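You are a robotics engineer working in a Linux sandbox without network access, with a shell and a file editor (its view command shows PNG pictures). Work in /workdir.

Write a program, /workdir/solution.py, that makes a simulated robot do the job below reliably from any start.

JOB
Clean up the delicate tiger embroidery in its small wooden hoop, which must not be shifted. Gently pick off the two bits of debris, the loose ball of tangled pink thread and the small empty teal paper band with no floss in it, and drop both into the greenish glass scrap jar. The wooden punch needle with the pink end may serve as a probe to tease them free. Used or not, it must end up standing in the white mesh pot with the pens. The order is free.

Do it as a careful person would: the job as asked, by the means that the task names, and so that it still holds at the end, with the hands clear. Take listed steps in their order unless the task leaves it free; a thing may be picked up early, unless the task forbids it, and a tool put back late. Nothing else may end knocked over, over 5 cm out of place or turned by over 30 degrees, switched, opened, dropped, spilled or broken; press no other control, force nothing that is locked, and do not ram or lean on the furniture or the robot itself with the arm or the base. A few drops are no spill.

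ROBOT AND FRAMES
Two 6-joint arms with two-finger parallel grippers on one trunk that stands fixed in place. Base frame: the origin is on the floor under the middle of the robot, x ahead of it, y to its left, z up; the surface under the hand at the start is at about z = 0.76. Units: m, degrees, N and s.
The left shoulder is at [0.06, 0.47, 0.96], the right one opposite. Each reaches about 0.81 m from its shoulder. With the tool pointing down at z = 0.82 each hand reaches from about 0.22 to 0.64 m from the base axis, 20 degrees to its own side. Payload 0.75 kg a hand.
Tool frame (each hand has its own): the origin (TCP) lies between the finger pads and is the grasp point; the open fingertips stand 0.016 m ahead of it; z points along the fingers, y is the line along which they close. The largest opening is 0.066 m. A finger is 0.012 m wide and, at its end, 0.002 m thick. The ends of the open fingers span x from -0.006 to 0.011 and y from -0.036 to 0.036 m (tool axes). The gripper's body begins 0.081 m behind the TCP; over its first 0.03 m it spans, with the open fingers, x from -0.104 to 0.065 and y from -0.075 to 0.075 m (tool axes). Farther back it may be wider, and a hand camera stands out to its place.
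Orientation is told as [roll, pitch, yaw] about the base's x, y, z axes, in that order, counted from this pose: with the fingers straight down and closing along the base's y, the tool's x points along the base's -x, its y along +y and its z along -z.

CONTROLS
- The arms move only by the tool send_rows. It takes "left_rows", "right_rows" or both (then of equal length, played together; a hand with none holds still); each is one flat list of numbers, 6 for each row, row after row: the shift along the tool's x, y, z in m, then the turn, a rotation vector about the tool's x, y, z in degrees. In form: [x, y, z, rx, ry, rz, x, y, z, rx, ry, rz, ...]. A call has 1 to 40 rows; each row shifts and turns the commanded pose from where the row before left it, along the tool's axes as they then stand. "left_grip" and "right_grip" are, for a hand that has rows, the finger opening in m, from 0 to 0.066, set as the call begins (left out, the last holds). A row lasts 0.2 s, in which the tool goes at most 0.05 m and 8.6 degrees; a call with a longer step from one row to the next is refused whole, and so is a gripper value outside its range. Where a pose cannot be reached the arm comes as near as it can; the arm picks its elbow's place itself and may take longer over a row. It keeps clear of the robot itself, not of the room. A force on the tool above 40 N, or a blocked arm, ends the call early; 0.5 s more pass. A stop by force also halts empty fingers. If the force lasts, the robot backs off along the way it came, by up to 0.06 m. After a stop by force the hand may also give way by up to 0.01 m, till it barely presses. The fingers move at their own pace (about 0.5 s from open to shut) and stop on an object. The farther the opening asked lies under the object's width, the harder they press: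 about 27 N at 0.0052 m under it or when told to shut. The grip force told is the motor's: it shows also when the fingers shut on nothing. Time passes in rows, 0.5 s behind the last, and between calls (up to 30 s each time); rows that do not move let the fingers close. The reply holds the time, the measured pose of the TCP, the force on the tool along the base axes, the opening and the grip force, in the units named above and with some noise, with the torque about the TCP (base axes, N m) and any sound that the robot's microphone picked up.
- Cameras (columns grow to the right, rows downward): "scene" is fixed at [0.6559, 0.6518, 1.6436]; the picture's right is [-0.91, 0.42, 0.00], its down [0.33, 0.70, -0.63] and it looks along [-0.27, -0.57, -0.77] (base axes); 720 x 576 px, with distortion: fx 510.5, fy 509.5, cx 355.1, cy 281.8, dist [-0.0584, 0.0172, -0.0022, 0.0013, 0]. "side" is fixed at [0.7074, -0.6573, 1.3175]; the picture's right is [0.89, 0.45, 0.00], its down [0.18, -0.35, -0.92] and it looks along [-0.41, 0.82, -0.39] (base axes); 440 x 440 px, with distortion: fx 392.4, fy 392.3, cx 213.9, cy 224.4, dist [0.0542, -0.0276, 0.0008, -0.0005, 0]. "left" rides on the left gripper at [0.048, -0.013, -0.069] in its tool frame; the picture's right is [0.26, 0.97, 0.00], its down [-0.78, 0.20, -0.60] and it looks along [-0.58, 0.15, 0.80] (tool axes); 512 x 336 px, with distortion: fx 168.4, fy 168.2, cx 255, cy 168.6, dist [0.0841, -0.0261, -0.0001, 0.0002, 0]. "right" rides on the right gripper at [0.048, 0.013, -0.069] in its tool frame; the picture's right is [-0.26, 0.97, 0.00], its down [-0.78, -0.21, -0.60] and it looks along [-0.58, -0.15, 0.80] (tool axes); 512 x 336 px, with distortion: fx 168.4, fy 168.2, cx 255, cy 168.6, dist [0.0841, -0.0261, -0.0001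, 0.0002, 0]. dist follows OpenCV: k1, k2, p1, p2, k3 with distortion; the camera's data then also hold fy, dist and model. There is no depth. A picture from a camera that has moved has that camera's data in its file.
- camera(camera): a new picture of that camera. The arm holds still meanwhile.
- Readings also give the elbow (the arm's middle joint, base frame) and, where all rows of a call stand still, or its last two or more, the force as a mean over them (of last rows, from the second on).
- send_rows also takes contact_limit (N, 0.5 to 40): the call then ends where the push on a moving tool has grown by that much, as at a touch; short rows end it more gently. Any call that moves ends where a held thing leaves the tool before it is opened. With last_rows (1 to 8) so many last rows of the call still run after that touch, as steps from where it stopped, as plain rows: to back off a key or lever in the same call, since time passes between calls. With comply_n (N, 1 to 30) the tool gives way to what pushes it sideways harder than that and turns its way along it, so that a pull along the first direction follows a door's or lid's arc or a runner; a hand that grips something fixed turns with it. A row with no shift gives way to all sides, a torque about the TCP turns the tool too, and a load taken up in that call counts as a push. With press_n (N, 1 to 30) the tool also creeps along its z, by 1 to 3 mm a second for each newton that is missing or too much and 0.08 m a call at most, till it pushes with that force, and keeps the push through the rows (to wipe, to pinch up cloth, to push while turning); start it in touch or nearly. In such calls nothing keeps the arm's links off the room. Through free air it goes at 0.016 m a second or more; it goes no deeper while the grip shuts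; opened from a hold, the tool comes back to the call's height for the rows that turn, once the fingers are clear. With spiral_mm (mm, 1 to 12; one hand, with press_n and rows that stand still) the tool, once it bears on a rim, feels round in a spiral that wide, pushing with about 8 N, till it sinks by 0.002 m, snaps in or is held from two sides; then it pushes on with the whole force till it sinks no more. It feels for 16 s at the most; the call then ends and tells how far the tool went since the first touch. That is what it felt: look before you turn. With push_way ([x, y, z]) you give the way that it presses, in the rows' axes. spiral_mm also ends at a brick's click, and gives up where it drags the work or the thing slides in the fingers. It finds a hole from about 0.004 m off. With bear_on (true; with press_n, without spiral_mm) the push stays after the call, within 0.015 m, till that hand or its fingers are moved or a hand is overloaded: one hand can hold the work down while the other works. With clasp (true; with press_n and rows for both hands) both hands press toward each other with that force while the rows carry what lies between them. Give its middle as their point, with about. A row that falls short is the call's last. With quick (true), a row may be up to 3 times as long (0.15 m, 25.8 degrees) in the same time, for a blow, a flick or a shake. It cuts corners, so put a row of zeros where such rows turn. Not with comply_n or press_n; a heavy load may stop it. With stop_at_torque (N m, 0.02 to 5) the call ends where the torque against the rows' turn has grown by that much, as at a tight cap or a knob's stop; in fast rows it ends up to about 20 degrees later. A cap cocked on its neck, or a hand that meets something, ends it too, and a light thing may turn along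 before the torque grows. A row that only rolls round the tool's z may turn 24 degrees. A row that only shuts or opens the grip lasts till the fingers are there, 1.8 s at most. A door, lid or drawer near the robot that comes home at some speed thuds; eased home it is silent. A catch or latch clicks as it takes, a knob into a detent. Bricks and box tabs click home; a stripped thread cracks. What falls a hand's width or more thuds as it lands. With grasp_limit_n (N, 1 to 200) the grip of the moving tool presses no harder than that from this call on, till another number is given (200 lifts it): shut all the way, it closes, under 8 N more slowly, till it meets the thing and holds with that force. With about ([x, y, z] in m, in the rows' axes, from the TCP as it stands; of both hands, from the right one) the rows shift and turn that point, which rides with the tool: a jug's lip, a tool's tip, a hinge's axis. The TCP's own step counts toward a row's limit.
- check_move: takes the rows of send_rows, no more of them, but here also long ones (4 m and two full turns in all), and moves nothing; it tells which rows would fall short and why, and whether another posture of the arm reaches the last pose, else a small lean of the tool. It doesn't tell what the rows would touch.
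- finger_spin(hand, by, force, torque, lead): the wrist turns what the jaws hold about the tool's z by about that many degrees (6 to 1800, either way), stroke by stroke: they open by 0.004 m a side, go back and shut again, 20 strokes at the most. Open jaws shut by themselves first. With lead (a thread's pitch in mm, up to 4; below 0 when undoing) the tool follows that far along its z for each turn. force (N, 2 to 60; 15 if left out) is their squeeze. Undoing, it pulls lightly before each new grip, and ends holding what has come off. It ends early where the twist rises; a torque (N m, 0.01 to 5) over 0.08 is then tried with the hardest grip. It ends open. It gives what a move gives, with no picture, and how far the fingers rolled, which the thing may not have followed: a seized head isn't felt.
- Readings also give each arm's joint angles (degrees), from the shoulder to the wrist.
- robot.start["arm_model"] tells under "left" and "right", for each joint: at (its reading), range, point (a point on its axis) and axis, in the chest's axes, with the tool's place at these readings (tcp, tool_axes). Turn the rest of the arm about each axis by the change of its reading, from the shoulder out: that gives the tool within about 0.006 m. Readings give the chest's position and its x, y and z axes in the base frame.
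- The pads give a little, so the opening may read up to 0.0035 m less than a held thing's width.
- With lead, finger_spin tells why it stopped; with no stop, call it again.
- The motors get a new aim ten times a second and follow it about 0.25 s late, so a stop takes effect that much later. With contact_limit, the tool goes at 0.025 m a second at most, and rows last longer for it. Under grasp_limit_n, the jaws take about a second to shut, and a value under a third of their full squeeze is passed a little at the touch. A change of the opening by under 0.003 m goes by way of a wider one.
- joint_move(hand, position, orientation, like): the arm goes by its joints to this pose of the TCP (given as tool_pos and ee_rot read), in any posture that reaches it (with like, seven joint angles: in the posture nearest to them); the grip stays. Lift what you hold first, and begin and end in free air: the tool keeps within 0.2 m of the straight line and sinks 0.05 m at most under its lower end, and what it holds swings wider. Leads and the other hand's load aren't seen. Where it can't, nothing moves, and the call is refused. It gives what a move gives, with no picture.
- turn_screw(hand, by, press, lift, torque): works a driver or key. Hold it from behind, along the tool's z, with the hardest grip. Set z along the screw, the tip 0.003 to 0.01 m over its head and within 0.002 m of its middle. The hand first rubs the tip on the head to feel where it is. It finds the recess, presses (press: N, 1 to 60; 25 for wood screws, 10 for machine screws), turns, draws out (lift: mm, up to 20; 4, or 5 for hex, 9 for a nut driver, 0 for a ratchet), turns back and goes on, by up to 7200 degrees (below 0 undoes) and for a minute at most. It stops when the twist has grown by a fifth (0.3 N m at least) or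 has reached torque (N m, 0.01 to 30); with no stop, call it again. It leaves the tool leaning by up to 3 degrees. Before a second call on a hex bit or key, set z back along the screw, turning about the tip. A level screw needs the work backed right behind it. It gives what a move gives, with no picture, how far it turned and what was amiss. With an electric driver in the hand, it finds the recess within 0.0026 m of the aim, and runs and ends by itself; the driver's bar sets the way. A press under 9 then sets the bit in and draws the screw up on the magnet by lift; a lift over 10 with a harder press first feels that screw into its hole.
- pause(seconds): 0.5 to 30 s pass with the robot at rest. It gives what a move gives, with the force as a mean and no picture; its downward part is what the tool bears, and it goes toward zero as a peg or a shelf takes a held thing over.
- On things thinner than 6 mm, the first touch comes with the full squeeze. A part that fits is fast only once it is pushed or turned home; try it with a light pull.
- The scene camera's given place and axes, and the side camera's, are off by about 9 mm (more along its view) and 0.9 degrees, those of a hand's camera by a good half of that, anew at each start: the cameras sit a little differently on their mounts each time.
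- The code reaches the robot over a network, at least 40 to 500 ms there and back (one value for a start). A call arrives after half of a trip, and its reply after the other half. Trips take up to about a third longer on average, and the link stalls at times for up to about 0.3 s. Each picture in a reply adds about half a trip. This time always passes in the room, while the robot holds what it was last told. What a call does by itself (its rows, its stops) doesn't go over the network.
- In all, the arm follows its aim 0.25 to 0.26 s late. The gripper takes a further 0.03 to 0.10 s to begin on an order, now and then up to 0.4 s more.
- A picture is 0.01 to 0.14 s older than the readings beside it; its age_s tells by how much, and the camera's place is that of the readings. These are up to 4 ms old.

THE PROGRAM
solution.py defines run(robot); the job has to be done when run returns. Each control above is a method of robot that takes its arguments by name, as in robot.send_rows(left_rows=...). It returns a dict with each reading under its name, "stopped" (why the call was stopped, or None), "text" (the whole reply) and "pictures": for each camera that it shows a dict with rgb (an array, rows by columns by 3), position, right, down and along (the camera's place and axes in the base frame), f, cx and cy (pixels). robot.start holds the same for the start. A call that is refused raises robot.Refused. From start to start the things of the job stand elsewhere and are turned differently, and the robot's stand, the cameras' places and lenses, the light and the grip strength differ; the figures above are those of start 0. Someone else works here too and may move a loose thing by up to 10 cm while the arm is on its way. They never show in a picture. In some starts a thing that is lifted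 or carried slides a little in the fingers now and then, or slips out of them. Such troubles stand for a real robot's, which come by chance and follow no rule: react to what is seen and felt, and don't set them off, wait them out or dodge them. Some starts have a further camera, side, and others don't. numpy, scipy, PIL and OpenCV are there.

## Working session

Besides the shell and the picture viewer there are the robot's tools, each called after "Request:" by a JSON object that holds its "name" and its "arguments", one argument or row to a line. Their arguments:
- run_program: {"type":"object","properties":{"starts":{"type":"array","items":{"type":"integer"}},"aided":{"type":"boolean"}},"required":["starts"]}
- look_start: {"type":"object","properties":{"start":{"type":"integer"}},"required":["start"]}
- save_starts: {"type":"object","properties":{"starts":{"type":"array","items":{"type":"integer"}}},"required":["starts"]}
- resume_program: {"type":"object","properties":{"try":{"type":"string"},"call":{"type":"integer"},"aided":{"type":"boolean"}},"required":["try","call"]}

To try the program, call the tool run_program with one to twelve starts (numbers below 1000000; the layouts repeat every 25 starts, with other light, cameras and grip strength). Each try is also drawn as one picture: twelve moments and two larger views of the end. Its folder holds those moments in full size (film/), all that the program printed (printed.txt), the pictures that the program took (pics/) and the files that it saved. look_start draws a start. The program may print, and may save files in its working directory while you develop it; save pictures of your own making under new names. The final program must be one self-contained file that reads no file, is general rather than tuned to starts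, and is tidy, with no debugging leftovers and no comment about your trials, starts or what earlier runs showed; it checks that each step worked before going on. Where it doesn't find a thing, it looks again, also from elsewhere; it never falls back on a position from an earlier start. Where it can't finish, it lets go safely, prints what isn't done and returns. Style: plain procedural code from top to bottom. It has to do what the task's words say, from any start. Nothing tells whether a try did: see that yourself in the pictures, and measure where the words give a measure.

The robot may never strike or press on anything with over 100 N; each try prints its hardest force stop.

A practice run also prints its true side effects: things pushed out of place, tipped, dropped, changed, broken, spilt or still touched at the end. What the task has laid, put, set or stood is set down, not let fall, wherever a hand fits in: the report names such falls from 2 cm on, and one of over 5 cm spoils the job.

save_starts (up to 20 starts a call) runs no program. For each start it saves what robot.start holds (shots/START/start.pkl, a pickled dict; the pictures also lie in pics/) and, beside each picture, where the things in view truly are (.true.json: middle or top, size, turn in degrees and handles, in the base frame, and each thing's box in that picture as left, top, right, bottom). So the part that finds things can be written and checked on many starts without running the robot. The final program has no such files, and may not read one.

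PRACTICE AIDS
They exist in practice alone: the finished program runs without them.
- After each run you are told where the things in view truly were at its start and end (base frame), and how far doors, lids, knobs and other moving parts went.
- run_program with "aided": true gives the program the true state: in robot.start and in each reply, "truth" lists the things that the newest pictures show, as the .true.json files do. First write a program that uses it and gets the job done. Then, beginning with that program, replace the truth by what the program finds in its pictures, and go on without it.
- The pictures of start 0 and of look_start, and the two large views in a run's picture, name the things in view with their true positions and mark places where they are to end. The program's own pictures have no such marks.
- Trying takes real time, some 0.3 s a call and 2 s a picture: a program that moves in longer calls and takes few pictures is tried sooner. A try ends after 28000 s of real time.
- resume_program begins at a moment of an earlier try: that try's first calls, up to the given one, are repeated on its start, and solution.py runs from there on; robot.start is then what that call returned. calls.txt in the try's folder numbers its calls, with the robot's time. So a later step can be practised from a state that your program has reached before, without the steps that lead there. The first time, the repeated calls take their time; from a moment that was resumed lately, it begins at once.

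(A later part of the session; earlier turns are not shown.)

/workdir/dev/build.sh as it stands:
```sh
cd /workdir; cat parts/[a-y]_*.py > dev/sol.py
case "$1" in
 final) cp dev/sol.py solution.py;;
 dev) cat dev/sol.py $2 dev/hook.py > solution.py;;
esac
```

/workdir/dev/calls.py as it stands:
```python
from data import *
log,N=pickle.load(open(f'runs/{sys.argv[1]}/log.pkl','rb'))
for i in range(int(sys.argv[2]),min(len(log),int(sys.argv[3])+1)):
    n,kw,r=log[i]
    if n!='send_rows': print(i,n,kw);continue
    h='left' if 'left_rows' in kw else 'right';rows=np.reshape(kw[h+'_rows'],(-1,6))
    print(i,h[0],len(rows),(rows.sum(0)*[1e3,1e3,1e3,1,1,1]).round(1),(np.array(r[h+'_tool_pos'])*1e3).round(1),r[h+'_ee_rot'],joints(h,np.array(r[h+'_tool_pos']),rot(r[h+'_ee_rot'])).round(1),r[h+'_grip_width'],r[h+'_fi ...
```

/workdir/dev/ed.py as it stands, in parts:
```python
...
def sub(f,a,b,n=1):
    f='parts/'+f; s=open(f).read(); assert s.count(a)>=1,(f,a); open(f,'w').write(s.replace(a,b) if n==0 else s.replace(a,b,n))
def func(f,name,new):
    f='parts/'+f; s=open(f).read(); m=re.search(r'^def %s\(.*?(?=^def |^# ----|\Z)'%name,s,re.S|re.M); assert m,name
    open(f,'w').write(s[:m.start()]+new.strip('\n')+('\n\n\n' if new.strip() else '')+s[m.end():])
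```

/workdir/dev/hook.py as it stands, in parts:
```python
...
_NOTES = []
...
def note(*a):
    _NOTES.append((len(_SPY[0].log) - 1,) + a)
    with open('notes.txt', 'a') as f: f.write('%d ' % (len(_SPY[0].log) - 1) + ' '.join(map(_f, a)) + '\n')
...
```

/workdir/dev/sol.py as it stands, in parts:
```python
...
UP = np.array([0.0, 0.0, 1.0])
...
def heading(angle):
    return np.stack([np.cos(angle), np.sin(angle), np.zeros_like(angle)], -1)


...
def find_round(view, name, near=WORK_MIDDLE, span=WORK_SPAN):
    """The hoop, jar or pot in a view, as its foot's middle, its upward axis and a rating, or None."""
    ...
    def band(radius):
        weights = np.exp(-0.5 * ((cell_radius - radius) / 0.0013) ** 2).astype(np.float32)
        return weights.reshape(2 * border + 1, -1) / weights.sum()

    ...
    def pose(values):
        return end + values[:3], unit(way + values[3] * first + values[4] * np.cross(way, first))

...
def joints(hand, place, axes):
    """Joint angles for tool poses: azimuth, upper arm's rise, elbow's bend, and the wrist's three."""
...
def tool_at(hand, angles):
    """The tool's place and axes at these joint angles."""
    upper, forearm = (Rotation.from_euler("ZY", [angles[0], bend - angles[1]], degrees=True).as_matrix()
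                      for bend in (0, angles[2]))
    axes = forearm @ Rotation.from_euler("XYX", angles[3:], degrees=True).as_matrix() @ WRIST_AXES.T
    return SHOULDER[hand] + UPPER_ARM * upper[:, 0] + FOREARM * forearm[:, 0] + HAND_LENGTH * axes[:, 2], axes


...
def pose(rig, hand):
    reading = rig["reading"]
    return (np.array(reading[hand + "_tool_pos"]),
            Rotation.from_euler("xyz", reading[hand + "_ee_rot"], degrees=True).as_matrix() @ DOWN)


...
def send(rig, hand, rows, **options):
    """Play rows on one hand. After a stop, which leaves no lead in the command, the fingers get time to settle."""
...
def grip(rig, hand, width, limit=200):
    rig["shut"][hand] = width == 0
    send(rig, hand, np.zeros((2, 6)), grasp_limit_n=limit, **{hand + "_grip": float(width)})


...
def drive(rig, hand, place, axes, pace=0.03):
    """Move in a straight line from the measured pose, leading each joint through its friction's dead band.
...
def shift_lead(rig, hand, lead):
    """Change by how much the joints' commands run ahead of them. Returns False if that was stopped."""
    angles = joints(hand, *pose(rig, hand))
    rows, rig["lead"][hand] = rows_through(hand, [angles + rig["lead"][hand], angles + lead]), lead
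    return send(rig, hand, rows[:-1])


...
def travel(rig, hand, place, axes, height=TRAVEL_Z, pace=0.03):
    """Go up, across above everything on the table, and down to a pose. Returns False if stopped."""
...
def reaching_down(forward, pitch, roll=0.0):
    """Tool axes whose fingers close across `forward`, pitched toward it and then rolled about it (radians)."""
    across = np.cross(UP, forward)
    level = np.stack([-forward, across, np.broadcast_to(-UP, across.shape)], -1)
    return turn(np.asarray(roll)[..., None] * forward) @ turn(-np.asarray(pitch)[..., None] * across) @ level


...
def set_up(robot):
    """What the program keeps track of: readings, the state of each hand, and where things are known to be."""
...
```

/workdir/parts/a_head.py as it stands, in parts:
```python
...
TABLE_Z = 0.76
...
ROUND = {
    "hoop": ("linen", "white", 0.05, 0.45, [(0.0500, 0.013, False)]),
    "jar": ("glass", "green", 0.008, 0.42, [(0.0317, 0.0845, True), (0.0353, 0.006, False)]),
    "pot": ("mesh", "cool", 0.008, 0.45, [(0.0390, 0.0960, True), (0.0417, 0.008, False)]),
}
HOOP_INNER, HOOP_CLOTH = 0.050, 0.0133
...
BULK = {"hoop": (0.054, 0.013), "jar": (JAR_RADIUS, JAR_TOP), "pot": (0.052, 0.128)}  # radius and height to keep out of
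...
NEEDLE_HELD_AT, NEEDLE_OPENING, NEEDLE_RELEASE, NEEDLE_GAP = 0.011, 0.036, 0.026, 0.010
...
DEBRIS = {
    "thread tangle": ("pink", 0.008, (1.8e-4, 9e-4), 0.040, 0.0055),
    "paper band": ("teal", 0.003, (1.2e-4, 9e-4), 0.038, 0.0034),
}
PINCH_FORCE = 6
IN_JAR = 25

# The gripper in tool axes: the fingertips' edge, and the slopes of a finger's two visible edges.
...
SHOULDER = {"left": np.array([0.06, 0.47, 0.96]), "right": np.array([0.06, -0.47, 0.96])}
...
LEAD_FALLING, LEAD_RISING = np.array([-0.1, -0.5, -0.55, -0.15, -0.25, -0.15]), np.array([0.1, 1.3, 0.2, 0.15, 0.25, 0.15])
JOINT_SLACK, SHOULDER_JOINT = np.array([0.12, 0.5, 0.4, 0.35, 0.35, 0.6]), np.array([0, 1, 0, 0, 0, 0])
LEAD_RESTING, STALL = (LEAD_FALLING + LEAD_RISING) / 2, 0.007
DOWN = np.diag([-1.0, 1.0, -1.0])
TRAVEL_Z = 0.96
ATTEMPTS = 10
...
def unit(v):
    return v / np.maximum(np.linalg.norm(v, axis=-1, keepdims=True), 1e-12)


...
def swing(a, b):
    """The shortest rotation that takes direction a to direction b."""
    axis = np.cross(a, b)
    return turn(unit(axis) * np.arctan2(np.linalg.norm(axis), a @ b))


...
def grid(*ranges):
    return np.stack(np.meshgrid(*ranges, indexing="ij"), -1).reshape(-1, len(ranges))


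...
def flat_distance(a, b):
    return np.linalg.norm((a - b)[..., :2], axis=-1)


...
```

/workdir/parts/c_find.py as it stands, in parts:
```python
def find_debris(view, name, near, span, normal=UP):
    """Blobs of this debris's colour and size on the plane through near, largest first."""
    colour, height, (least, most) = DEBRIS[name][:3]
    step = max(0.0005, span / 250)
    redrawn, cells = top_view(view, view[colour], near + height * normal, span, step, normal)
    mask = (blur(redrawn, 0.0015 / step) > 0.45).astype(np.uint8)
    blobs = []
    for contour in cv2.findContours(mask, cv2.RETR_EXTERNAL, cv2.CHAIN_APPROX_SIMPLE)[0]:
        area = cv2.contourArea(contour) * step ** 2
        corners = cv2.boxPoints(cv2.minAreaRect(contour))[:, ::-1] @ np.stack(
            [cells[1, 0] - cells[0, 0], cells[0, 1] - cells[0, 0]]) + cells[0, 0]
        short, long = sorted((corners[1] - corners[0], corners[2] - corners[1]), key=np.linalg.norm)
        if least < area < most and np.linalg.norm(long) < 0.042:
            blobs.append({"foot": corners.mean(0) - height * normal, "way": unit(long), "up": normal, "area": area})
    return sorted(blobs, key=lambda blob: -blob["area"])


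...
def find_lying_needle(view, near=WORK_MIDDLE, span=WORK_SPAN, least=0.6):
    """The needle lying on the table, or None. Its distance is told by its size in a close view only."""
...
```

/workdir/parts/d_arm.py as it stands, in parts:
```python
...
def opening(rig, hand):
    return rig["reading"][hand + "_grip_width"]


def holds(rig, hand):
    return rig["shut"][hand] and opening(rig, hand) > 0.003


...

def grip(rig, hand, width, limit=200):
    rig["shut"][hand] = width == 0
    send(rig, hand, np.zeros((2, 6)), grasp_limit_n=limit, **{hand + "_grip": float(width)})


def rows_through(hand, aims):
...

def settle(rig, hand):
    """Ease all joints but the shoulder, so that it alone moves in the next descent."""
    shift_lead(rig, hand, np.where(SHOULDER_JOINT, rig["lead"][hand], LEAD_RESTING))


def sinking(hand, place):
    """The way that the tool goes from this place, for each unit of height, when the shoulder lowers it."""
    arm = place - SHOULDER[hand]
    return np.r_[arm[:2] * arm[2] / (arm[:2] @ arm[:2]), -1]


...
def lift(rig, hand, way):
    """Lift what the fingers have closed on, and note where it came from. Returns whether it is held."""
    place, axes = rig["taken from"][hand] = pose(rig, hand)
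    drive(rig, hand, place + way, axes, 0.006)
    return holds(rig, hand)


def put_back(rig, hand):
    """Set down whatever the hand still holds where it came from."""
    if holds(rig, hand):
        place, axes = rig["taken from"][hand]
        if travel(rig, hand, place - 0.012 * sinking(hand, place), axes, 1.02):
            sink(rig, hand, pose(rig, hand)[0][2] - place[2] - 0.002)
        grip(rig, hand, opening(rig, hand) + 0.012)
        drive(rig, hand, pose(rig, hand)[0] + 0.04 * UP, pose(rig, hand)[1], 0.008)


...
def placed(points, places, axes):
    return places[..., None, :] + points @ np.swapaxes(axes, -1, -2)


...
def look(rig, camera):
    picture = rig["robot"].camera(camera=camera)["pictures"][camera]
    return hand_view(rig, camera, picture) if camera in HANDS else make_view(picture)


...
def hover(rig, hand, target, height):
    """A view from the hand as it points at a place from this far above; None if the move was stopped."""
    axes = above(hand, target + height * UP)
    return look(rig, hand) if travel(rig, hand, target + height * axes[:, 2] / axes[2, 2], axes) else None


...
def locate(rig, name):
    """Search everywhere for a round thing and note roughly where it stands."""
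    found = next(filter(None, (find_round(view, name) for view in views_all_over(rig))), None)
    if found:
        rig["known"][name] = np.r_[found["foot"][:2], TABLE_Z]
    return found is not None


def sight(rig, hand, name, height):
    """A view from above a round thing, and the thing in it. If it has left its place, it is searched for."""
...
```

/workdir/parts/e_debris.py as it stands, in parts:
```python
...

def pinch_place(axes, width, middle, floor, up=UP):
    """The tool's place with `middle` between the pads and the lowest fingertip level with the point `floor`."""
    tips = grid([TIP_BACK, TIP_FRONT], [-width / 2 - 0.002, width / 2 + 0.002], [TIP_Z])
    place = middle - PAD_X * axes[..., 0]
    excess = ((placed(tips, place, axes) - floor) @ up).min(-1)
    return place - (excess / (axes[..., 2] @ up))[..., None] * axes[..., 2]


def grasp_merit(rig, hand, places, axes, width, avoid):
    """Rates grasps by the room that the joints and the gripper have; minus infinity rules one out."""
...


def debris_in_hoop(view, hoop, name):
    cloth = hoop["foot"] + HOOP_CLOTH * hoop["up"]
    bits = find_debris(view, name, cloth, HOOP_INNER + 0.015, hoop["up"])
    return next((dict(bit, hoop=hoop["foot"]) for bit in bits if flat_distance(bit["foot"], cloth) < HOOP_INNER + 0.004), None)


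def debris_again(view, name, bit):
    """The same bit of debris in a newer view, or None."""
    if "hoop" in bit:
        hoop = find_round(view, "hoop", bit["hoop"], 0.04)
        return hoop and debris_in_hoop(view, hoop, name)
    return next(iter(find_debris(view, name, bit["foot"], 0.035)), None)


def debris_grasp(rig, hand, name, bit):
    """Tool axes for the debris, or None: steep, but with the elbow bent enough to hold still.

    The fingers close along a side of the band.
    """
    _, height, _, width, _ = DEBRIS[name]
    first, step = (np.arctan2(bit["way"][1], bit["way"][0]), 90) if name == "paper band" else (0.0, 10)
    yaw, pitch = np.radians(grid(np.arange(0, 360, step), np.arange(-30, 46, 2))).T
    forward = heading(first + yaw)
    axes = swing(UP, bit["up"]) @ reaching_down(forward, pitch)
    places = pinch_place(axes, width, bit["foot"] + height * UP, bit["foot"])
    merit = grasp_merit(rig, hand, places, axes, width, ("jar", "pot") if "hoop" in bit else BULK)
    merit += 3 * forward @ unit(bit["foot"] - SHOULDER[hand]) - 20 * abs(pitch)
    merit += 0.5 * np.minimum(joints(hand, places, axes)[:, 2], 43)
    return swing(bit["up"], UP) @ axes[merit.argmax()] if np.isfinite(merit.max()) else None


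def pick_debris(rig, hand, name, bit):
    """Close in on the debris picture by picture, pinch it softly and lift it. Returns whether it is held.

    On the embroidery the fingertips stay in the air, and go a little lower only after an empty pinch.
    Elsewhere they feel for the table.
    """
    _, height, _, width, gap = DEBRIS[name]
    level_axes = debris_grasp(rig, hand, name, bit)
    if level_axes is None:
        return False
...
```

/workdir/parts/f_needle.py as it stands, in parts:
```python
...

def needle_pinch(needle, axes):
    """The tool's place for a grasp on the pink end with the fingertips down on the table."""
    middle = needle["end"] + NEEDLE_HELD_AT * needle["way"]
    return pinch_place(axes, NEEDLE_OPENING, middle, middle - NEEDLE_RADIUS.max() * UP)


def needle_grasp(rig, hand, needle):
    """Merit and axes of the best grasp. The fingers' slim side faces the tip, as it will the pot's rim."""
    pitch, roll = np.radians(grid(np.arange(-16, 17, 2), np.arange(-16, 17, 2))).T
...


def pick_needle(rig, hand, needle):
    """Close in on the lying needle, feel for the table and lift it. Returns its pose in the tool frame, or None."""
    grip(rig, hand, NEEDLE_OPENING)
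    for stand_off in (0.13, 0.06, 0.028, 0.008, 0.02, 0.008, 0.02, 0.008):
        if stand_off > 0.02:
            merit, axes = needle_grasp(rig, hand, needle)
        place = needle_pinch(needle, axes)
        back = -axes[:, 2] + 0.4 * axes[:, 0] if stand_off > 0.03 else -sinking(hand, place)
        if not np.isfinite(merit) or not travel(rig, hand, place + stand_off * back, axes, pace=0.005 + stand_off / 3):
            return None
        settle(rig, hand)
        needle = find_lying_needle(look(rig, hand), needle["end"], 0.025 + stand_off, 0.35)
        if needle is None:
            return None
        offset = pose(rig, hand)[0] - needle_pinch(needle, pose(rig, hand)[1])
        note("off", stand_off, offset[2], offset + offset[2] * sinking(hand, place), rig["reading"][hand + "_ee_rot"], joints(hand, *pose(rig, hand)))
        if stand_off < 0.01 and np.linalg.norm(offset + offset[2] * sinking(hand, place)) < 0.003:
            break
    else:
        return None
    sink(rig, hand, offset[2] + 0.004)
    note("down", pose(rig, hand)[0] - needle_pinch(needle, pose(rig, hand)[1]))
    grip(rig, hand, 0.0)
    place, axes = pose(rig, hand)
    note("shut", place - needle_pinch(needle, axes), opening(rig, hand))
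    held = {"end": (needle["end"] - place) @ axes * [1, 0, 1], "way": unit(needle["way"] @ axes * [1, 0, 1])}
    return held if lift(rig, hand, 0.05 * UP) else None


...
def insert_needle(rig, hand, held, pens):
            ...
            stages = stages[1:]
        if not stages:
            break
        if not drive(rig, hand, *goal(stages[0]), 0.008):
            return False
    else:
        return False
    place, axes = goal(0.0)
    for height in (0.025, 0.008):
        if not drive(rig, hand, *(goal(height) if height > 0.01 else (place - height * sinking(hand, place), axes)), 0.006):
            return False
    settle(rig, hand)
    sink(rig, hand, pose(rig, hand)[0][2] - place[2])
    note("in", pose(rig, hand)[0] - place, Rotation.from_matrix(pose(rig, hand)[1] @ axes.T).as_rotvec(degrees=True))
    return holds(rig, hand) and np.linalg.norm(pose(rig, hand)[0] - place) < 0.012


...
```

```bash
cd /workdir && sed -i "s/r\[h+'_finger_force'\],/r[h+'_finger_force'],r[h+'_ft_force'],/" dev/calls.py && python3 dev/calls.py 025_start6 59 92 | cut -c1-200;  python3 dev/calls.py 025_start6 123 143 | cut -c1-200
```

```text
59 l 9 [ 9.1 11.8 15.6  1.7 -0.6 -0.3] [646.2 326.9 813.2] [-4.0, -8.6, 23.2] [-14.4  23.7  37.7   2.2  66.8 -38. ] 0.038 0.0 [28.6, -7.5, -3.8] 
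60 l 2 [-0.7 -1.1 -1.8 -0.  -0.2  0.1] [645.8 326.9 812.4] [-4.1, -8.7, 23.2] [-14.4  23.9  38.2   2.2  66.3 -38. ] 0.038 0.0 [3.2, -1.5, -7.0] 
61 camera {'camera': 'left'}
62 l 7 [-0.7 10.1 15.  -0.2 -1.   0. ] [644.8 335.1 797.5] [-4.0, -9.6, 23.2] [-13.8  24.1  41.7   2.9  62.3 -37.8] 0.038 0.0 [19.1, -5.5, -6.0] 
63 l 2 [-0.2 -1.9 -1.8  0.2 -0.   0. ] [645.  335.1 798. ] [-4.0, -9.7, 23.2] [-13.9  24.2  41.8   3.   62.3 -37.9] 0.038 0.0 [4.0, -1.8, -8.3] 
64 camera {'camera': 'left'}
65 l 2 [ 2.7  1.6  6.5 -0.4  0.5  0. ] [645.3 334.8 799. ] [-4.0, -9.8, 23.2] [-13.9  24.2  41.7   3.   62.3 -37.9] 0.038 0.0 [7.5, -1.5, -2.6] 
66 l 2 [ 2.7  1.6  6.5 -0.4  0.5  0. ] [646.  334.7 800. ] [-4.1, -9.9, 23.2] [-13.9  24.3  41.5   3.   62.4 -37.9] 0.038 0.1 [3.3, -0.9, 0.2] 
67 l 2 [ 1.6  1.   3.9 -0.2  0.3  0. ] [646.3 334.6 801. ] [-4.1, -9.9, 23.2] [-13.9  24.2  41.3   3.   62.6 -37.9] 0.038 0.1 [-21.1, 4.6, 0.1] 
68 l 2 [ 1.2  0.7  2.8 -0.2  0.2  0. ] [647.1 334.6 802. ] [-4.2, -10.0, 23.2] [-13.9  24.2  41.1   3.   62.6 -37.8] 0.038 0.0 [5.7, -2.1, 4.3] 
69 l 2 [ 1.2  0.7  2.8 -0.2  0.2  0. ] [646.1 335.1 800.5] [-4.0, -9.8, 23.1] [-13.8  24.2  41.3   3.   62.7 -37.7] 0.038 0.0 [-23.7, 6.4, 3.1] 
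70 l 2 [ -6.4  -3.8 -16.3   1.   -1.3  -0.1] [646.9 334.4 800.9] [-4.3, -9.9, 23.2] [-13.8  24.2  41.2   2.8  62.5 -37.7] 0.038 0.1 [14.0, -3.8, -1.4] 
71 l 2 [0. 0. 0. 0. 0. 0.] [647.3 335.1 801.4] [-4.2, -10.0, 23.1] [-13.8  24.2  41.1   2.9  62.6 -37.6] 0.0001 4.4 [1.1, -1.1, -3.1] 
72 l 2 [0. 0. 0. 0. 0. 0.] [647.4 335.1 801.6] [-4.3, -10.0, 23.2] [-13.8  24.2  41.2   2.9  62.5 -37.7] 0.0378 0.1 [3.6, -1.0, -1.5] 
73 l 2 [ 2.6  1.6  6.3 -0.4  0.5  0. ] [647.5 335.2 801.7] [-4.3, -10.1, 23.1] [-13.8  24.3  41.3   2.9  62.4 -37.6] 0.0378 0.1 [-4.9, 0.4, 0.0] 
74 l 2 [ 1.6  0.9  3.8 -0.2  0.3  0. ] [647.3 335.4 802.2] [-4.2, -10.0, 23.2] [-13.8  24.3  41.1   2.9  62.6 -37.7] 0.0378 0.0 [-23.0, 6.2, 1.6] 
75 l 2 [ 1.1  0.7  2.8 -0.2  0.2  0. ] [647.3 335.4 801.7] [-4.2, -10.0, 23.2] [-13.8  24.2  41.1   2.9  62.6 -37.7] 0.0378 0.1 [8.7, -1.7, 3.2] 
76 l 2 [ 1.1  0.7  2.8 -0.2  0.2  0. ] [647.  335.8 801. ] [-4.1, -9.9, 23.1] [-13.7  24.1  41.1   2.9  62.7 -37.6] 0.0378 0.1 [-18.8, 4.0, 1.7] 
77 l 2 [ 1.1  0.7  2.8 -0.2  0.2  0. ] [646.5 335.7 800.5] [-4.1, -9.9, 23.1] [-13.8  24.2  41.4   3.   62.5 -37.6] 0.0378 0.1 [2.8, -1.6, 5.5] 
78 l 2 [ -6.9  -4.1 -17.6   1.1  -1.4  -0.1] [646.4 335.6 800.9] [-4.1, -9.8, 23.2] [-13.8  24.2  41.3   2.9  62.7 -37.7] 0.0378 0.0 [-12.3, 3.1, -4.3] 
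79 l 2 [0. 0. 0. 0. 0. 0.] [647.4 335.5 803. ] [-4.2, -9.9, 23.2] [-13.7  24.2  40.9   2.9  62.9 -37.7] 0.0 0.3 [4.3, -1.8, -1.2] 
80 l 2 [0. 0. 0. 0. 0. 0.] [647.5 335.5 803.1] [-4.2, -9.9, 23.2] [-13.7  24.2  40.9   2.9  63.  -37.6] 0.0383 0.2 [4.3, -1.9, -0.9] 
81 l 2 [ 2.6  1.6  6.3 -0.4  0.5  0. ] [647.7 335.6 803.2] [-4.2, -10.0, 23.2] [-13.7  24.2  40.9   2.9  62.8 -37.7] 0.0383 0.1 [5.9, -1.8, 2.0] 
82 l 2 [ 1.5  0.9  3.8 -0.2  0.3  0. ] [647.  335.9 801.3] [-4.2, -10.0, 23.2] [-13.7  24.3  41.4   2.9  62.4 -37.7] 0.0383 0.0 [-10.1, 1.6, 0.6] 
83 l 2 [ 1.2  0.7  3.  -0.2  0.2  0. ] [647.1 335.8 801.2] [-4.2, -10.0, 23.2] [-13.7  24.3  41.3   2.9  62.4 -37.7] 0.0383 0.0 [5.0, -0.3, 3.9] 
84 l 2 [ 1.2  0.7  2.8 -0.2  0.2  0. ] [646.3 336.2 799.4] [-4.1, -10.0, 23.1] [-13.7  24.3  41.7   3.   62.1 -37.7] 0.0383 0.0 [-9.0, 2.8, 2.6] 
85 l 2 [ 1.2  0.7  2.8 -0.2  0.2  0. ] [646.3 336.1 798.6] [-4.0, -9.9, 23.1] [-13.8  24.1  41.5   3.   62.3 -37.7] 0.0383 0.0 [5.8, -1.1, 4.7] 
86 l 2 [ 1.2  0.7  2.8 -0.2  0.2  0. ] [644.8 335.9 794.4] [-3.9, -9.4, 23.1] [-13.7  23.7  41.5   2.8  62.3 -37.6] 0.0383 0.0 [-18.6, 4.6, 3.2] 
87 l 2 [ 1.1  0.6  2.6 -0.2  0.2  0. ] [644.7 336.1 793.1] [-3.8, -9.4, 23.0] [-13.7  23.6  41.5   2.9  62.3 -37.6] 0.0383 0.0 [-4.8, 1.3, 4.0] 
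88 l 2 [ 0.8  0.5  2.  -0.1  0.2  0. ] [645.  336.  791.8] [-3.9, -9.5, 23.0] [-13.7  23.5  41.7   2.9  61.9 -37.5] 0.0383 0.0 [3.3, -1.1, 5.3] 
89 l 2 [ 0.6  0.3  1.4 -0.1  0.1  0. ] [643.2 336.4 787.3] [-3.4, -8.8, 23.0] [-13.7  22.9  41.2   2.8  62.6 -37.6] 0.0383 0.7 [-25.4, 4.9, 3.2] 
90 l 2 [-3.5 -2.1 -8.9  0.5 -0.7 -0. ] [643.3 336.5 787.3] [-3.4, -8.9, 23.0] [-13.8  22.9  41.3   2.9  62.5 -37.6] 0.0383 0.0 [2.9, 0.1, 0.2] 
91 l 2 [0. 0. 0. 0. 0. 0.] [643.3 336.7 787.2] [-3.3, -8.9, 22.9] [-13.8  22.9  41.2   3.   62.6 -37.6] 0.0258 6.5 [11.7, -2.4, 0.0] 
92 l 9 [ -9.3  -4.4 -40.3   0.6  -0.8  -0.1] [641.8 337.3 809.6] [-2.8, -8.3, 23.0] [-13.8  24.5  39.8   2.9  66.3 -37.5] 0.0258 6.9 [0.8, 0.1, -9.0] 
123 r 8 [ -19.6   24.  -120.5   -0.1   -0.1    0. ] [435.6   2.6 951.4] [9.5, -7.9, -1.9] [51.7 30.9 25.2 -0.7 83.4 53. ] 0.0361 0.0 [-12.8, -17.5, -6.8] 
124 r 5 [-22.8  -1.6   3.2  -0.5  -2.1  -0. ] [457.5   3.6 959. ] [10.9, -10.0, -2.1] [50.4 27.9 18.5 -1.2 84.7 51.5] 0.0361 0.1 [-19.9, -22.9, -6.2] 
125 r 14 [  9.   -7.  154.1   0.4  -0.2   0.5] [477.3  22.2 809. ] [10.4, -10.0, -2.5] [50.2 13.6 19.2 -1.6 70.1 52.1] 0.0361 0.0 [-19.0, -23.0, 1.7] 
126 r 2 [ 3.1 -1.2  1.8  0.4  0.5 -0.2] [477.9  22.7 807.6] [10.4, -10.0, -2.5] [50.2 13.1 18.5 -1.6 70.3 52.1] 0.0361 0.0 [2.7, 2.8, 4.4] 
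127 camera {'camera': 'right'}
128 r 10 [ 5.7  0.4 -1.  -1.1 -0.8 -0.3] [469.5  17.9 780.7] [9.4, -9.4, -2.3] [50.5 13.8 24.9 -1.9 65.8 52.6] 0.0361 0.0 [24.5, 28.8, -6.1] 
129 r 2 [-1.7  0.2 -1.8 -0.1 -0.1  0.1] [469.3  17.7 781. ] [9.3, -9.3, -2.3] [50.5 13.8 24.7 -1.8 66.  52.6] 0.0361 0.1 [0.5, 2.5, -7.2] 
130 camera {'camera': 'right'}
131 r 2 [ 1.9 -2.2  5.3  0.4  0.3 -0. ] [469.7  18.  781.9] [9.4, -9.4, -2.3] [50.5 13.8 24.7 -1.9 66.  52.6] 0.0361 0.0 [3.7, 5.6, -4.5] 
132 r 2 [ 2.1 -2.4  5.7  0.4  0.3 -0. ] [470.2  18.5 782.1] [9.5, -9.6, -2.3] [50.5 13.8 24.7 -2.  65.8 52.6] 0.0361 0.0 [10.4, 12.2, -1.7] 
133 r 2 [ 1.7 -1.9  4.6  0.4  0.3 -0. ] [469.5  17.6 779.4] [9.5, -9.5, -2.3] [50.5 14.  25.5 -1.9 65.2 52.6] 0.0361 0.1 [19.7, 23.6, 1.1] 
134 r 2 [ 0.9 -1.1  2.5  0.2  0.2 -0. ] [468.9  16.7 779.7] [9.2, -9.3, -2.2] [50.5 14.  25.4 -1.9 65.6 52.5] 0.0361 0.1 [-15.8, -18.3, 0.5] 
135 r 2 [ 0.6 -0.6  1.5  0.1  0.1 -0. ] [469.2  17.1 779.8] [9.3, -9.5, -2.2] [50.5 14.1 25.6 -2.  65.4 52.6] 0.0361 0.0 [12.5, 12.5, 0.8] 
136 r 2 [ 0.4 -0.5  1.1  0.1  0.1 -0. ] [468.7  16.6 779.5] [9.1, -9.3, -2.2] [50.5 14.  25.4 -2.  65.7 52.6] 0.0361 0.2 [-7.6, -9.7, 1.0] 
137 r 2 [ 0.4 -0.4  1.   0.1  0.1 -0. ] [468.7  16.7 779.5] [9.1, -9.3, -2.2] [50.5 13.9 25.3 -2.  65.8 52.6] 0.0361 0.0 [1.3, 0.2, 1.2] 
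138 r 2 [ 0.4 -0.4  1.   0.1  0.1 -0. ] [468.7  16.8 779.6] [9.1, -9.3, -2.2] [50.5 13.9 25.2 -2.  65.8 52.6] 0.0361 0.1 [-16.2, -21.3, 1.0] 
139 r 2 [ 0.4 -0.4  1.   0.1  0.1 -0. ] [468.9  17.2 779.6] [9.3, -9.4, -2.2] [50.5 14.  25.5 -1.9 65.4 52.6] 0.0361 0.1 [6.5, 8.5, 2.6] 
140 r 2 [ 0.4 -0.4  1.   0.1  0.1 -0. ] [469.2  17.5 781.5] [9.1, -9.4, -2.2] [50.6 13.8 24.6 -2.1 66.2 52.6] 0.0361 0.1 [-20.0, -25.9, 2.8] 
141 r 2 [ -5.8   6.5 -16.4  -1.3  -1.    0.1] [470.   20.5 786.8] [9.6, -9.8, -2.3] [50.7 13.9 23.9 -2.1 66.4 52.8] 0.0361 0.1 [11.7, 13.0, -1.0] 
142 r 2 [0. 0. 0. 0. 0. 0.] [470.   21.  786.7] [9.7, -9.9, -2.3] [50.7 13.9 24.  -2.1 66.2 52.8] 0.0168 24.4 [16.0, 19.9, -0.1] 
143 r 12 [-12.6  12.8 -59.6  -0.8  -0.6   0. ] [469.2  19.1 832.9] [9.3, -9.4, -2.4] [50.7 16.6 20.4 -1.9 73.1 52.6] 0.0168 24.1 [-2.5, -1.8, -8.0] 
```

```bash
cd /workdir && cat > dev/main5.py <<'E'


def torques(rig, hand):
    r = rig["reading"]; place, axes = pose(rig, hand); q = joints(hand, place, axes)
    F, M = np.array(r[hand + "_ft_force"]), np.array(r[hand + "_moment"]); out = []
    for j in range(6):
        p2, a2 = tool_at(hand, q + 0.01 * np.eye(6)[j]); p1, a1 = tool_at(hand, q)
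        out.append((F @ (p2 - p1) + M @ Rotation.from_matrix(a2 @ a1.T).as_rotvec()) / np.radians(0.01))
    return np.array(out)


def run(robot):
    rig = set_up(robot); h = "left"
    def show(tag):
        p, a = pose(rig, h)
        print(tag, (p * 1e3).round(1), joints(h, p, a).round(2)[1:5], torques(rig, h).round(2), rig["reading"]["left_finger_force"])
    grip(rig, h, 0.038)
    axes = reaching_down(heading(np.radians(-10.0)), np.radians(16))
    P = np.array([0.645, 0.335, 0.83])
    travel(rig, h, P + 0.05 * UP, axes); show("high")
    drive(rig, h, P, axes, 0.01); show("low")
    for i in range(3):
        rig["reading"] = robot.pause(seconds=0.5); show("pause")
    for i in range(3):
        send(rig, h, np.zeros((2, 6))); show("zero")
    lead = rig["lead"][h].copy(); print(lead); lead[1] = 0.4
    shift_lead(rig, h, lead); show("mid")
    for i in range(12):
        shift_lead(rig, h, rig["lead"][h] + np.array([0, 0, 0.16, 0, -0.16, 0])); show("elbow")
    for i in range(8):
        shift_lead(rig, h, rig["lead"][h] - np.array([0, 0, 0.16, 0, -0.16, 0])); show("back")
    for i in range(2):
        grip(rig, h, 0.026); show("shut"); grip(rig, h, 0.038); show("open")
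E
sh dev/build.sh dev dev/main5.py
```

```text
(no output)
```

Request:
{"name": "run_program", "arguments": {
  "starts": [6],
  "aided": true
}}

```text
start 6: the program ran to its end; ended at 49 s after 35 calls; force stops 0; side effects: none; picture: runs/028_start6/film.png
truly, at the start (base frame, m): thread tangle middle [0.654, 0.37, 0.781], turned 67.0 degrees; scrap jar middle [0.306, 0.171, 0.803], turned 68.0 degrees; empty skein band middle [0.646, 0.329, 0.775], turned -90.0 degrees; punch needle middle [0.414, 0.02, 0.769], turned -90.0 degrees; pen pot middle [0.35, -0.1, 0.809], turned -90.0 degrees; tiger embroidery hoop middle [0.664, 0.351, 0.767], turned -90.0 degrees; pen middle [0.343, -0.09, 0.823], turned 71.0 degrees; pen middle [0.35, -0.107, 0.823], turned -109.0 degrees; thread tangle middle [0.289, 0.169, 0.772], turned 68.0 degrees; thread tangle middle [0.312, 0.187, 0.772], turned 68.0 degrees; linen cloth middle [0.636, 0.384, 0.764]; practice hoop middle [0.59, -0.048, 0.765], turned -70.0 degrees; floss cone middle [0.565, -0.22, 0.824], turned -90.0 degrees; hoop thumb screw middle [0.721, 0.375, 0.769], turned to -0.0 degrees (shut -360.0, open 360.0); butter floss skein middle [0.692, 0.504, 0.766], turned -90.0 degrees
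truly, at the end (base frame, m): thread tangle middle [0.654, 0.37, 0.781], turned 67.0 degrees; scrap jar middle [0.306, 0.171, 0.803], turned 68.0 degrees; empty skein band middle [0.646, 0.329, 0.775], turned -90.0 degrees; punch needle middle [0.414, 0.02, 0.769], turned -90.0 degrees; pen pot middle [0.35, -0.1, 0.809], turned -90.0 degrees; tiger embroidery hoop middle [0.664, 0.351, 0.767], turned -90.0 degrees; linen cloth middle [0.636, 0.384, 0.764]; hoop thumb screw middle [0.721, 0.375, 0.769], turned to -0.0 degrees (shut -360.0, open 360.0); flame floss skein middle [0.756, 0.359, 0.768], turned -90.0 degrees; floss skein middle [0.77, 0.372, 0.768], turned -90.0 degrees; short floss hank middle [0.758, 0.413, 0.765], turned -90.0 degrees; thread offcut middle [0.775, 0.263, 0.761]; salmon floss skein middle [0.782, 0.379, 0.768], turned -90.0 degrees; clear floss sleeve middle [0.803, 0.361, 0.774], turned -90.0 degrees; floss skein middle [0.804, 0.375, 0.77], turned -90.0 degrees; thread offcut middle [0.804, 0.26, 0.761]
truly, parts that move: hoop thumb screw turns from -360 (shut) to 360 (open) degrees: -0 at the start, -0 to -0 on the way, -0 at the end
.98 -1.04 -0.    0.07 -0.  ] 0.1
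zero [645.  337.5 825.9] [31.05 50.42  1.03 54.75] [ 0.14  2.16 -0.83  0.01  0.3   0.01] 0.2
[ 0.1  -0.5   0.2   0.15 -0.25  0.15]
mid [644.6 337.9 824.8] [31.   50.53  1.02 54.69] [-0.19 -0.03 -0.93 -0.18 -0.82 -0.06] 0.1
elbow [644.5 338.1 824.8] [31.03 50.59  1.01 54.66] [-0.37  1.52 -3.42 -0.19 -2.08 -0.04] 0.1
elbow [644.5 338.2 824.7] [31.03 50.61  1.01 54.64] [ 0.29 -0.71  0.26 -0.07  0.01 -0.08] 0.0
elbow [644.5 338.1 824.8] [31.03 50.59  1.01 54.66] [-0.11 -0.39  0.01 -0.13  0.03 -0.06] 0.0
elbow [644.6 338.1 824.8] [31.01 50.55  1.01 54.68] [ 0.18  0.16 -0.3  -0.05  0.06 -0.02] 0.0
elbow [644.9 338.1 824.8] [31.01 50.57  1.01 54.56] [ 0.15  1.03 -0.85 -0.06 -0.06 -0.06] 0.0
elbow [645.4 338.  824.9] [31.04 50.65  1.03 54.32] [-0.09  2.31 -3.06 -0.08 -1.41 -0.05] 0.0
elbow [645.4 338.1 824.2] [31.06 50.84  1.03 54.04] [ 0.31  2.22 -3.51 -0.   -1.82 -0.03] 0.1
elbow [645.3 338.1 823.9] [30.98 50.74  1.16 54.17] [ 0.84  2.43 -3.09  0.14 -1.4  -0.04] 0.1
elbow [645.1 337.9 823.4] [31.05 50.99  1.04 53.89] [-0.06  2.49 -3.53 -0.12 -1.73 -0.05] 0.0
elbow [645.4 337.7 823.2] [31.02 51.    1.05 53.75] [ 0.62  2.32 -3.13  0.07 -1.47 -0.05] 0.0
elbow [642.8 338.  819.3] [31.07 51.84  1.23 53.27] [-0.02  2.13 -3.63 -0.08 -1.93 -0.03] 0.0
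elbow [642.9 337.8 819.1] [31.03 51.78  1.24 53.28] [ 0.2   1.59 -2.79 -0.02 -1.43 -0.03] 0.1
back [642.7 337.7 819. ] [31.06 51.86  1.24 53.23] [-0.05  1.53 -2.04 -0.08 -1.01  0.  ] 0.1
back [642.7 337.7 818.9] [31.05 51.86  1.24 53.22] [ 0.65 -0.67  0.61  0.09  0.19 -0.04] 0.0
back [643.4 337.6 820.2] [31.   51.51  1.24 53.53] [ 0.28 -2.55  4.75  0.01  2.69 -0.02] 0.1
back [644.6 337.5 822.1] [31.02 51.21  1.24 53.65] [ 0.38 -2.38  4.88 -0.    2.88 -0.04] 0.1
back [644.6 337.5 822.3] [30.97 51.05  1.23 53.86] [ 0.29 -2.18  4.23 -0.02  2.44 -0.03] 0.1
back [644.3 337.5 822.4] [30.98 51.02  1.22 53.99] [-0.06 -2.2   3.99 -0.1   2.23 -0.02] 0.1
back [644.5 337.4 822.6] [31.02 51.07  1.23 53.88] [ 0.57 -1.5   3.43  0.05  2.04 -0.04] 0.1
back [644.7 337.2 824. ] [31.01 50.75  1.23 54.29] [-0.42 -2.69  4.94 -0.14  2.86 -0.  ] 0.1
shut [644.9 337.3 824.2] [30.99 50.67  1.18 54.35] [ 0.11 -0.09  0.72 -0.09  0.72 -0.04] 0.0
open [644.9 336.8 824.3] [30.97 50.62  1.1  54.38] [ 0.02 -0.25  0.82 -0.09  0.73 -0.02] 0.0
shut [645.  336.9 824.3] [31.02 50.74  1.11 54.21] [ 0.06 -0.26  0.74 -0.07  0.66 -0.01] 0.1
open [645.1 337.  824.3] [31.   50.7   1.24 54.24] [ 0.38 -0.07  0.68 -0.02  0.69 -0.05] 0.0
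```

```bash
cd /workdir && python3 - <<'E'
import sys; sys.path.insert(0,'dev')
from ed import *
func('d_arm.py','settle','')
func('d_arm.py','sink','''
def sink(rig, hand, level):
    """Lower the tool by the shoulder alone, in small steps, till it is at this level or stalls on something.

    The other joints rest in the middle of their dead bands meanwhile. Returns whether the level was reached.
    """
    shift_lead(rig, hand, np.where(SHOULDER_JOINT, rig["lead"][hand], LEAD_RESTING))
    per_degree = np.radians(flat_distance(pose(rig, hand)[0], SHOULDER[hand]))
    slack = (rig["lead"][hand] - LEAD_FALLING) @ SHOULDER_JOINT * per_degree
    stall = STALL + 0.6 * max(slack, 0)
    while pose(rig, hand)[0][2] > level + 0.001:
        step = np.clip(0.5 * (pose(rig, hand)[0][2] - level), 0.0008, 0.003) + np.clip(0.4 * slack, 0, 0.004)
        before = joints(hand, *pose(rig, hand))
        if slack < -stall or not shift_lead(rig, hand, rig["lead"][hand] - SHOULDER_JOINT * step / per_degree):
            return False
        gone = (before - joints(hand, *pose(rig, hand))) @ SHOULDER_JOINT * per_degree
        slack, stall = (0.0, STALL) if gone > 0.0016 else (slack - step + gone, stall)
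        rig["lead"][hand] = np.where(SHOULDER_JOINT, LEAD_FALLING + slack / per_degree, rig["lead"][hand])
    return True


def close_in(rig, hand, thing, aim, find, stand_offs):
    """Bring the hand over a thing, picture by picture, till sinking will meet it.

    aim(thing) gives the tool's pose for the grasp, and find(view, thing, span) the thing in a newer view.
    Returns the thing as last seen and the grasp's level, or None twice.
    """
    place, axes = aim(thing)
    for stand_off in stand_offs + [STAND_OFF] * 6:
        if not travel(rig, hand, place - stand_off * sinking(hand, place), axes, pace=0.004 + stand_off / 4):
            break
        for tolerance in (0.003, 0.0045):
            thing = find(look(rig, hand), thing, 0.025 + stand_off)
            if thing is None:
                return None, None
            place, axes = aim(thing)
            offset = pose(rig, hand)[0] - place
            note("off", stand_off, offset[2], offset + offset[2] * sinking(hand, place), rig["reading"][hand + "_ee_rot"], joints(hand, *pose(rig, hand)))
            if stand_off > STAND_OFF or np.linalg.norm(offset + offset[2] * sinking(hand, place)) > tolerance:
                break
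            if offset[2] < 0.014:
                return thing, place[2]
            sink(rig, hand, place[2] + 0.009)
    return None, None
''')
sub('a_head.py',"TRAVEL_Z = 0.96","TRAVEL_Z, STAND_OFF = 0.96, 0.024")
sub('d_arm.py','''            sink(rig, hand, pose(rig, hand)[0][2] - place[2] - 0.002)''','''            sink(rig, hand, place[2] + 0.001)''')
sub('d_arm.py','''def grip(rig, hand, width, limit=200):
    rig["shut"][hand] = width == 0
''','''def grip(rig, hand, width, limit=200):
    """Move the fingers, with all joints eased so that the tool neither presses nor sinks on."""
    shift_lead(rig, hand, LEAD_RESTING)
    rig["shut"][hand] = width == 0
''')
func('e_debris.py','debris_again','''
def debris_again(view, bit, span):
    """The same bit of debris in a newer view, or None."""
    if "hoop" in bit:
        hoop = find_round(view, "hoop", bit["hoop"]["foot"], span)
        seen = hoop and debris_in_hoop(view, hoop, bit["name"])
    else:
        seen = next(iter(find_debris(view, bit["name"], bit["foot"], span + 0.015)), None)
    return seen if seen and flat_distance(seen["foot"], bit["foot"]) < span / 2 else None
''')
sub('e_debris.py','dict(bit, hoop=hoop["foot"])','dict(bit, hoop=hoop)')
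sub('e_debris.py','debris_again(view, name, bit)\n                if bit','debris_again(view, bit, 0.05)\n                if bit')
sub('c_find.py','blobs.append({"foot"','blobs.append({"name": name, "foot"')
func('e_debris.py','pick_debris','''
def pick_debris(rig, hand, bit):
    """Pinch the debris softly and lift it. Returns whether it is held.

    On the embroidery the fingertips stay in the air, and go a little lower only after an empty pinch.
    Elsewhere they feel for the table.
    """
    _, height, _, width, gap = DEBRIS[bit["name"]]
    level_axes = debris_grasp(rig, hand, bit["name"], bit)
    if level_axes is None:
        return False

    def aim(bit):
        here, tilt = pose(rig, hand)[0], swing(UP, bit["up"])
        foot = here + (bit["foot"] - here) @ tilt
        return pinch_place(level_axes, width, foot + height * UP, foot + gap * UP), tilt @ level_axes

    grip(rig, hand, width)
    bit, level = close_in(rig, hand, bit, aim, debris_again, [0.065])
    if bit is None:
        return False
    for lower in (0.0, 0.25 * gap, 0.5 * gap) if "hoop" in bit else (0.03,):
        sink(rig, hand, level - lower)
        note("down", bit["name"], gap + pose(rig, hand)[0][2] - level, pose(rig, hand)[0] - aim(bit)[0], joints(hand, *pose(rig, hand)))
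        grip(rig, hand, 0.0, PINCH_FORCE)
        note("shut", bit["name"], gap + pose(rig, hand)[0][2] - level, opening(rig, hand))
        if holds(rig, hand):
            return lift(rig, hand, 0.03 * UP)
        grip(rig, hand, width)
    return False
''')
sub('e_debris.py','pick_debris(rig, hand, name, bit):\n                continue','pick_debris(rig, hand, bit):\n                continue')
sub('e_debris.py','''def pinch_place(axes, width, middle, floor, up=UP):''','def pinch_place(axes, width, middle, floor):')
sub('e_debris.py','''    excess = ((placed(tips, place, axes) - floor) @ up).min(-1)
    return place - (excess / (axes[..., 2] @ up))[..., None] * axes[..., 2]''','''    excess = placed(tips, place, axes)[..., 2].min(-1) - floor[2]
    return place - (excess / axes[..., 2, 2])[..., None] * axes[..., 2]''')
func('e_debris.py','debris_grasp','''
def debris_grasp(rig, hand, name, bit):
    """Tool axes for the debris, or None: steep, but with the elbow bent enough to hold still.

    The fingers close along a side of the band.
    """
    _, height, _, width, _ = DEBRIS[name]
    first, step = (np.arctan2(bit["way"][1], bit["way"][0]), 90) if name == "paper band" else (0.0, 10)
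    yaw, pitch, roll = np.radians(grid(np.arange(0, 360, step), np.arange(-30, 46, 3), np.arange(-15, 16, 3))).T
    forward, tilt, foot = heading(first + yaw), swing(UP, bit["up"]), np.r_[bit["foot"][:2], TABLE_Z + HOOP_CLOTH * ("hoop" in bit)]
    axes = reaching_down(forward, pitch, roll)
    places = pinch_place(axes, width, foot + height * UP, foot)
    merit = grasp_merit(rig, hand, places, tilt @ axes, width, ("jar", "pot") if "hoop" in bit else BULK)
    merit += 3 * forward @ unit(foot - SHOULDER[hand]) - 20 * abs(pitch) - 40 * abs(roll)
    merit += 0.5 * np.minimum(joints(hand, places, tilt @ axes)[:, 2], 43)
    if YAW is not None: merit -= 1000 * np.linalg.norm(forward - heading(np.radians(YAW)), axis=1)
    return axes[merit.argmax()] if np.isfinite(merit.max()) else None
''')
sub('a_head.py',"IN_JAR = 25","IN_JAR = 25\nYAW = None")
func('f_needle.py','needle_pinch','''
def needle_pinch(needle, axes):
    """The tool's place for a grasp on the pink end with the fingertips just off the table."""
    middle = needle["end"] + NEEDLE_HELD_AT * needle["way"]
    return pinch_place(axes, NEEDLE_OPENING, middle, middle - 0.0075 * UP)
''')
func('f_needle.py','pick_needle','''
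def pick_needle(rig, hand, needle):
    """Take the lying needle and lift it. Returns its pose in the tool frame, or None."""
    def aim(needle):
        return needle_pinch(needle, axes), axes

    def find(view, needle, span):
        return find_lying_needle(view, needle["end"], span, 0.3)

    grip(rig, hand, NEEDLE_OPENING)
    view = hover(rig, hand, needle["end"] + 0.03 * needle["way"], 0.15)
    needle = view and find_lying_needle(view, needle["end"], 0.15, 0.5)
    merit, axes = needle_grasp(rig, hand, needle) if needle else (-np.inf, None)
    needle, level = close_in(rig, hand, needle, aim, find, [0.06]) if np.isfinite(merit) else (None, None)
    if needle is None:
        return None
    sink(rig, hand, level)
    note("down", pose(rig, hand)[0] - aim(needle)[0])
    grip(rig, hand, 0.0)
    place, axes = pose(rig, hand)
    note("shut", place - aim(needle)[0], opening(rig, hand))
    held = {"end": (needle["end"] - place) @ axes * [1, 0, 1], "way": unit(needle["way"] @ axes * [1, 0, 1])}
    return held if lift(rig, hand, 0.05 * UP) else None
''')
sub('f_needle.py','''    settle(rig, hand)
    sink(rig, hand, pose(rig, hand)[0][2] - place[2])''','''    sink(rig, hand, place[2])''')
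sub('f_needle.py','for height in (0.025, 0.008)','for height in (0.025, 0.01)')
E
cat > dev/main6.py <<'E'


def run(robot):
    global YAW
    rig = set_up(robot); h = "left"; name = "thread tangle"
    for n in ROUND: locate(rig, n)
    def show(tag):
        r = robot.camera(camera="left")
        T = r["truth"]; hp = [t for t in T if t["name"] == "tiger embroidery hoop"][0]
        tg = [t["centre"] for t in T if t["name"] == name and t["centre"][0] > .6]
        print(tag, tg, hp["centre"], hp["tilt"], sorted(round(t["top_z"] * 1e3) - 773 for t in T if t["name"] == "parked thread" and t["centre"][1] > hp["centre"][1] + .02 and t["centre"][0] > .62))
    for YAW, gap in TRIALS:
        DEBRIS[name] = DEBRIS[name][:4] + (gap,)
        grip(rig, h, 0.04)
        view, hoop = sight(rig, h, "hoop", 0.16)
        bit = hoop and debris_in_hoop(view, hoop, name)
        if not bit: break
        k = len(_NOTES); ok = pick_debris(rig, h, bit)
        show("%s %s %s %s %s" % (YAW, gap, ok, rig["reading"]["left_ee_rot"], [(round(n[3] * 1e3, 1).item(), n[4]) for n in _NOTES[k:] if n[1] == "shut"]))
        if ok:
            place, axes = rig["taken from"][h]
            drive(rig, h, place - 0.012 * sinking(h, place), axes, 0.006); sink(rig, h, place[2]); grip(rig, h, 0.04)
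            drive(rig, h, place + 0.03 * UP, axes, 0.006)
TRIALS = [(-10, .012), (-70, .012), (-10, .009), (-70, .009), (-45, .007), (-10, .007), (-70, .005), (-10, .004)]
E
sh dev/build.sh dev dev/main6.py; python3 -c "import solution"
```

```text
(no output)
```

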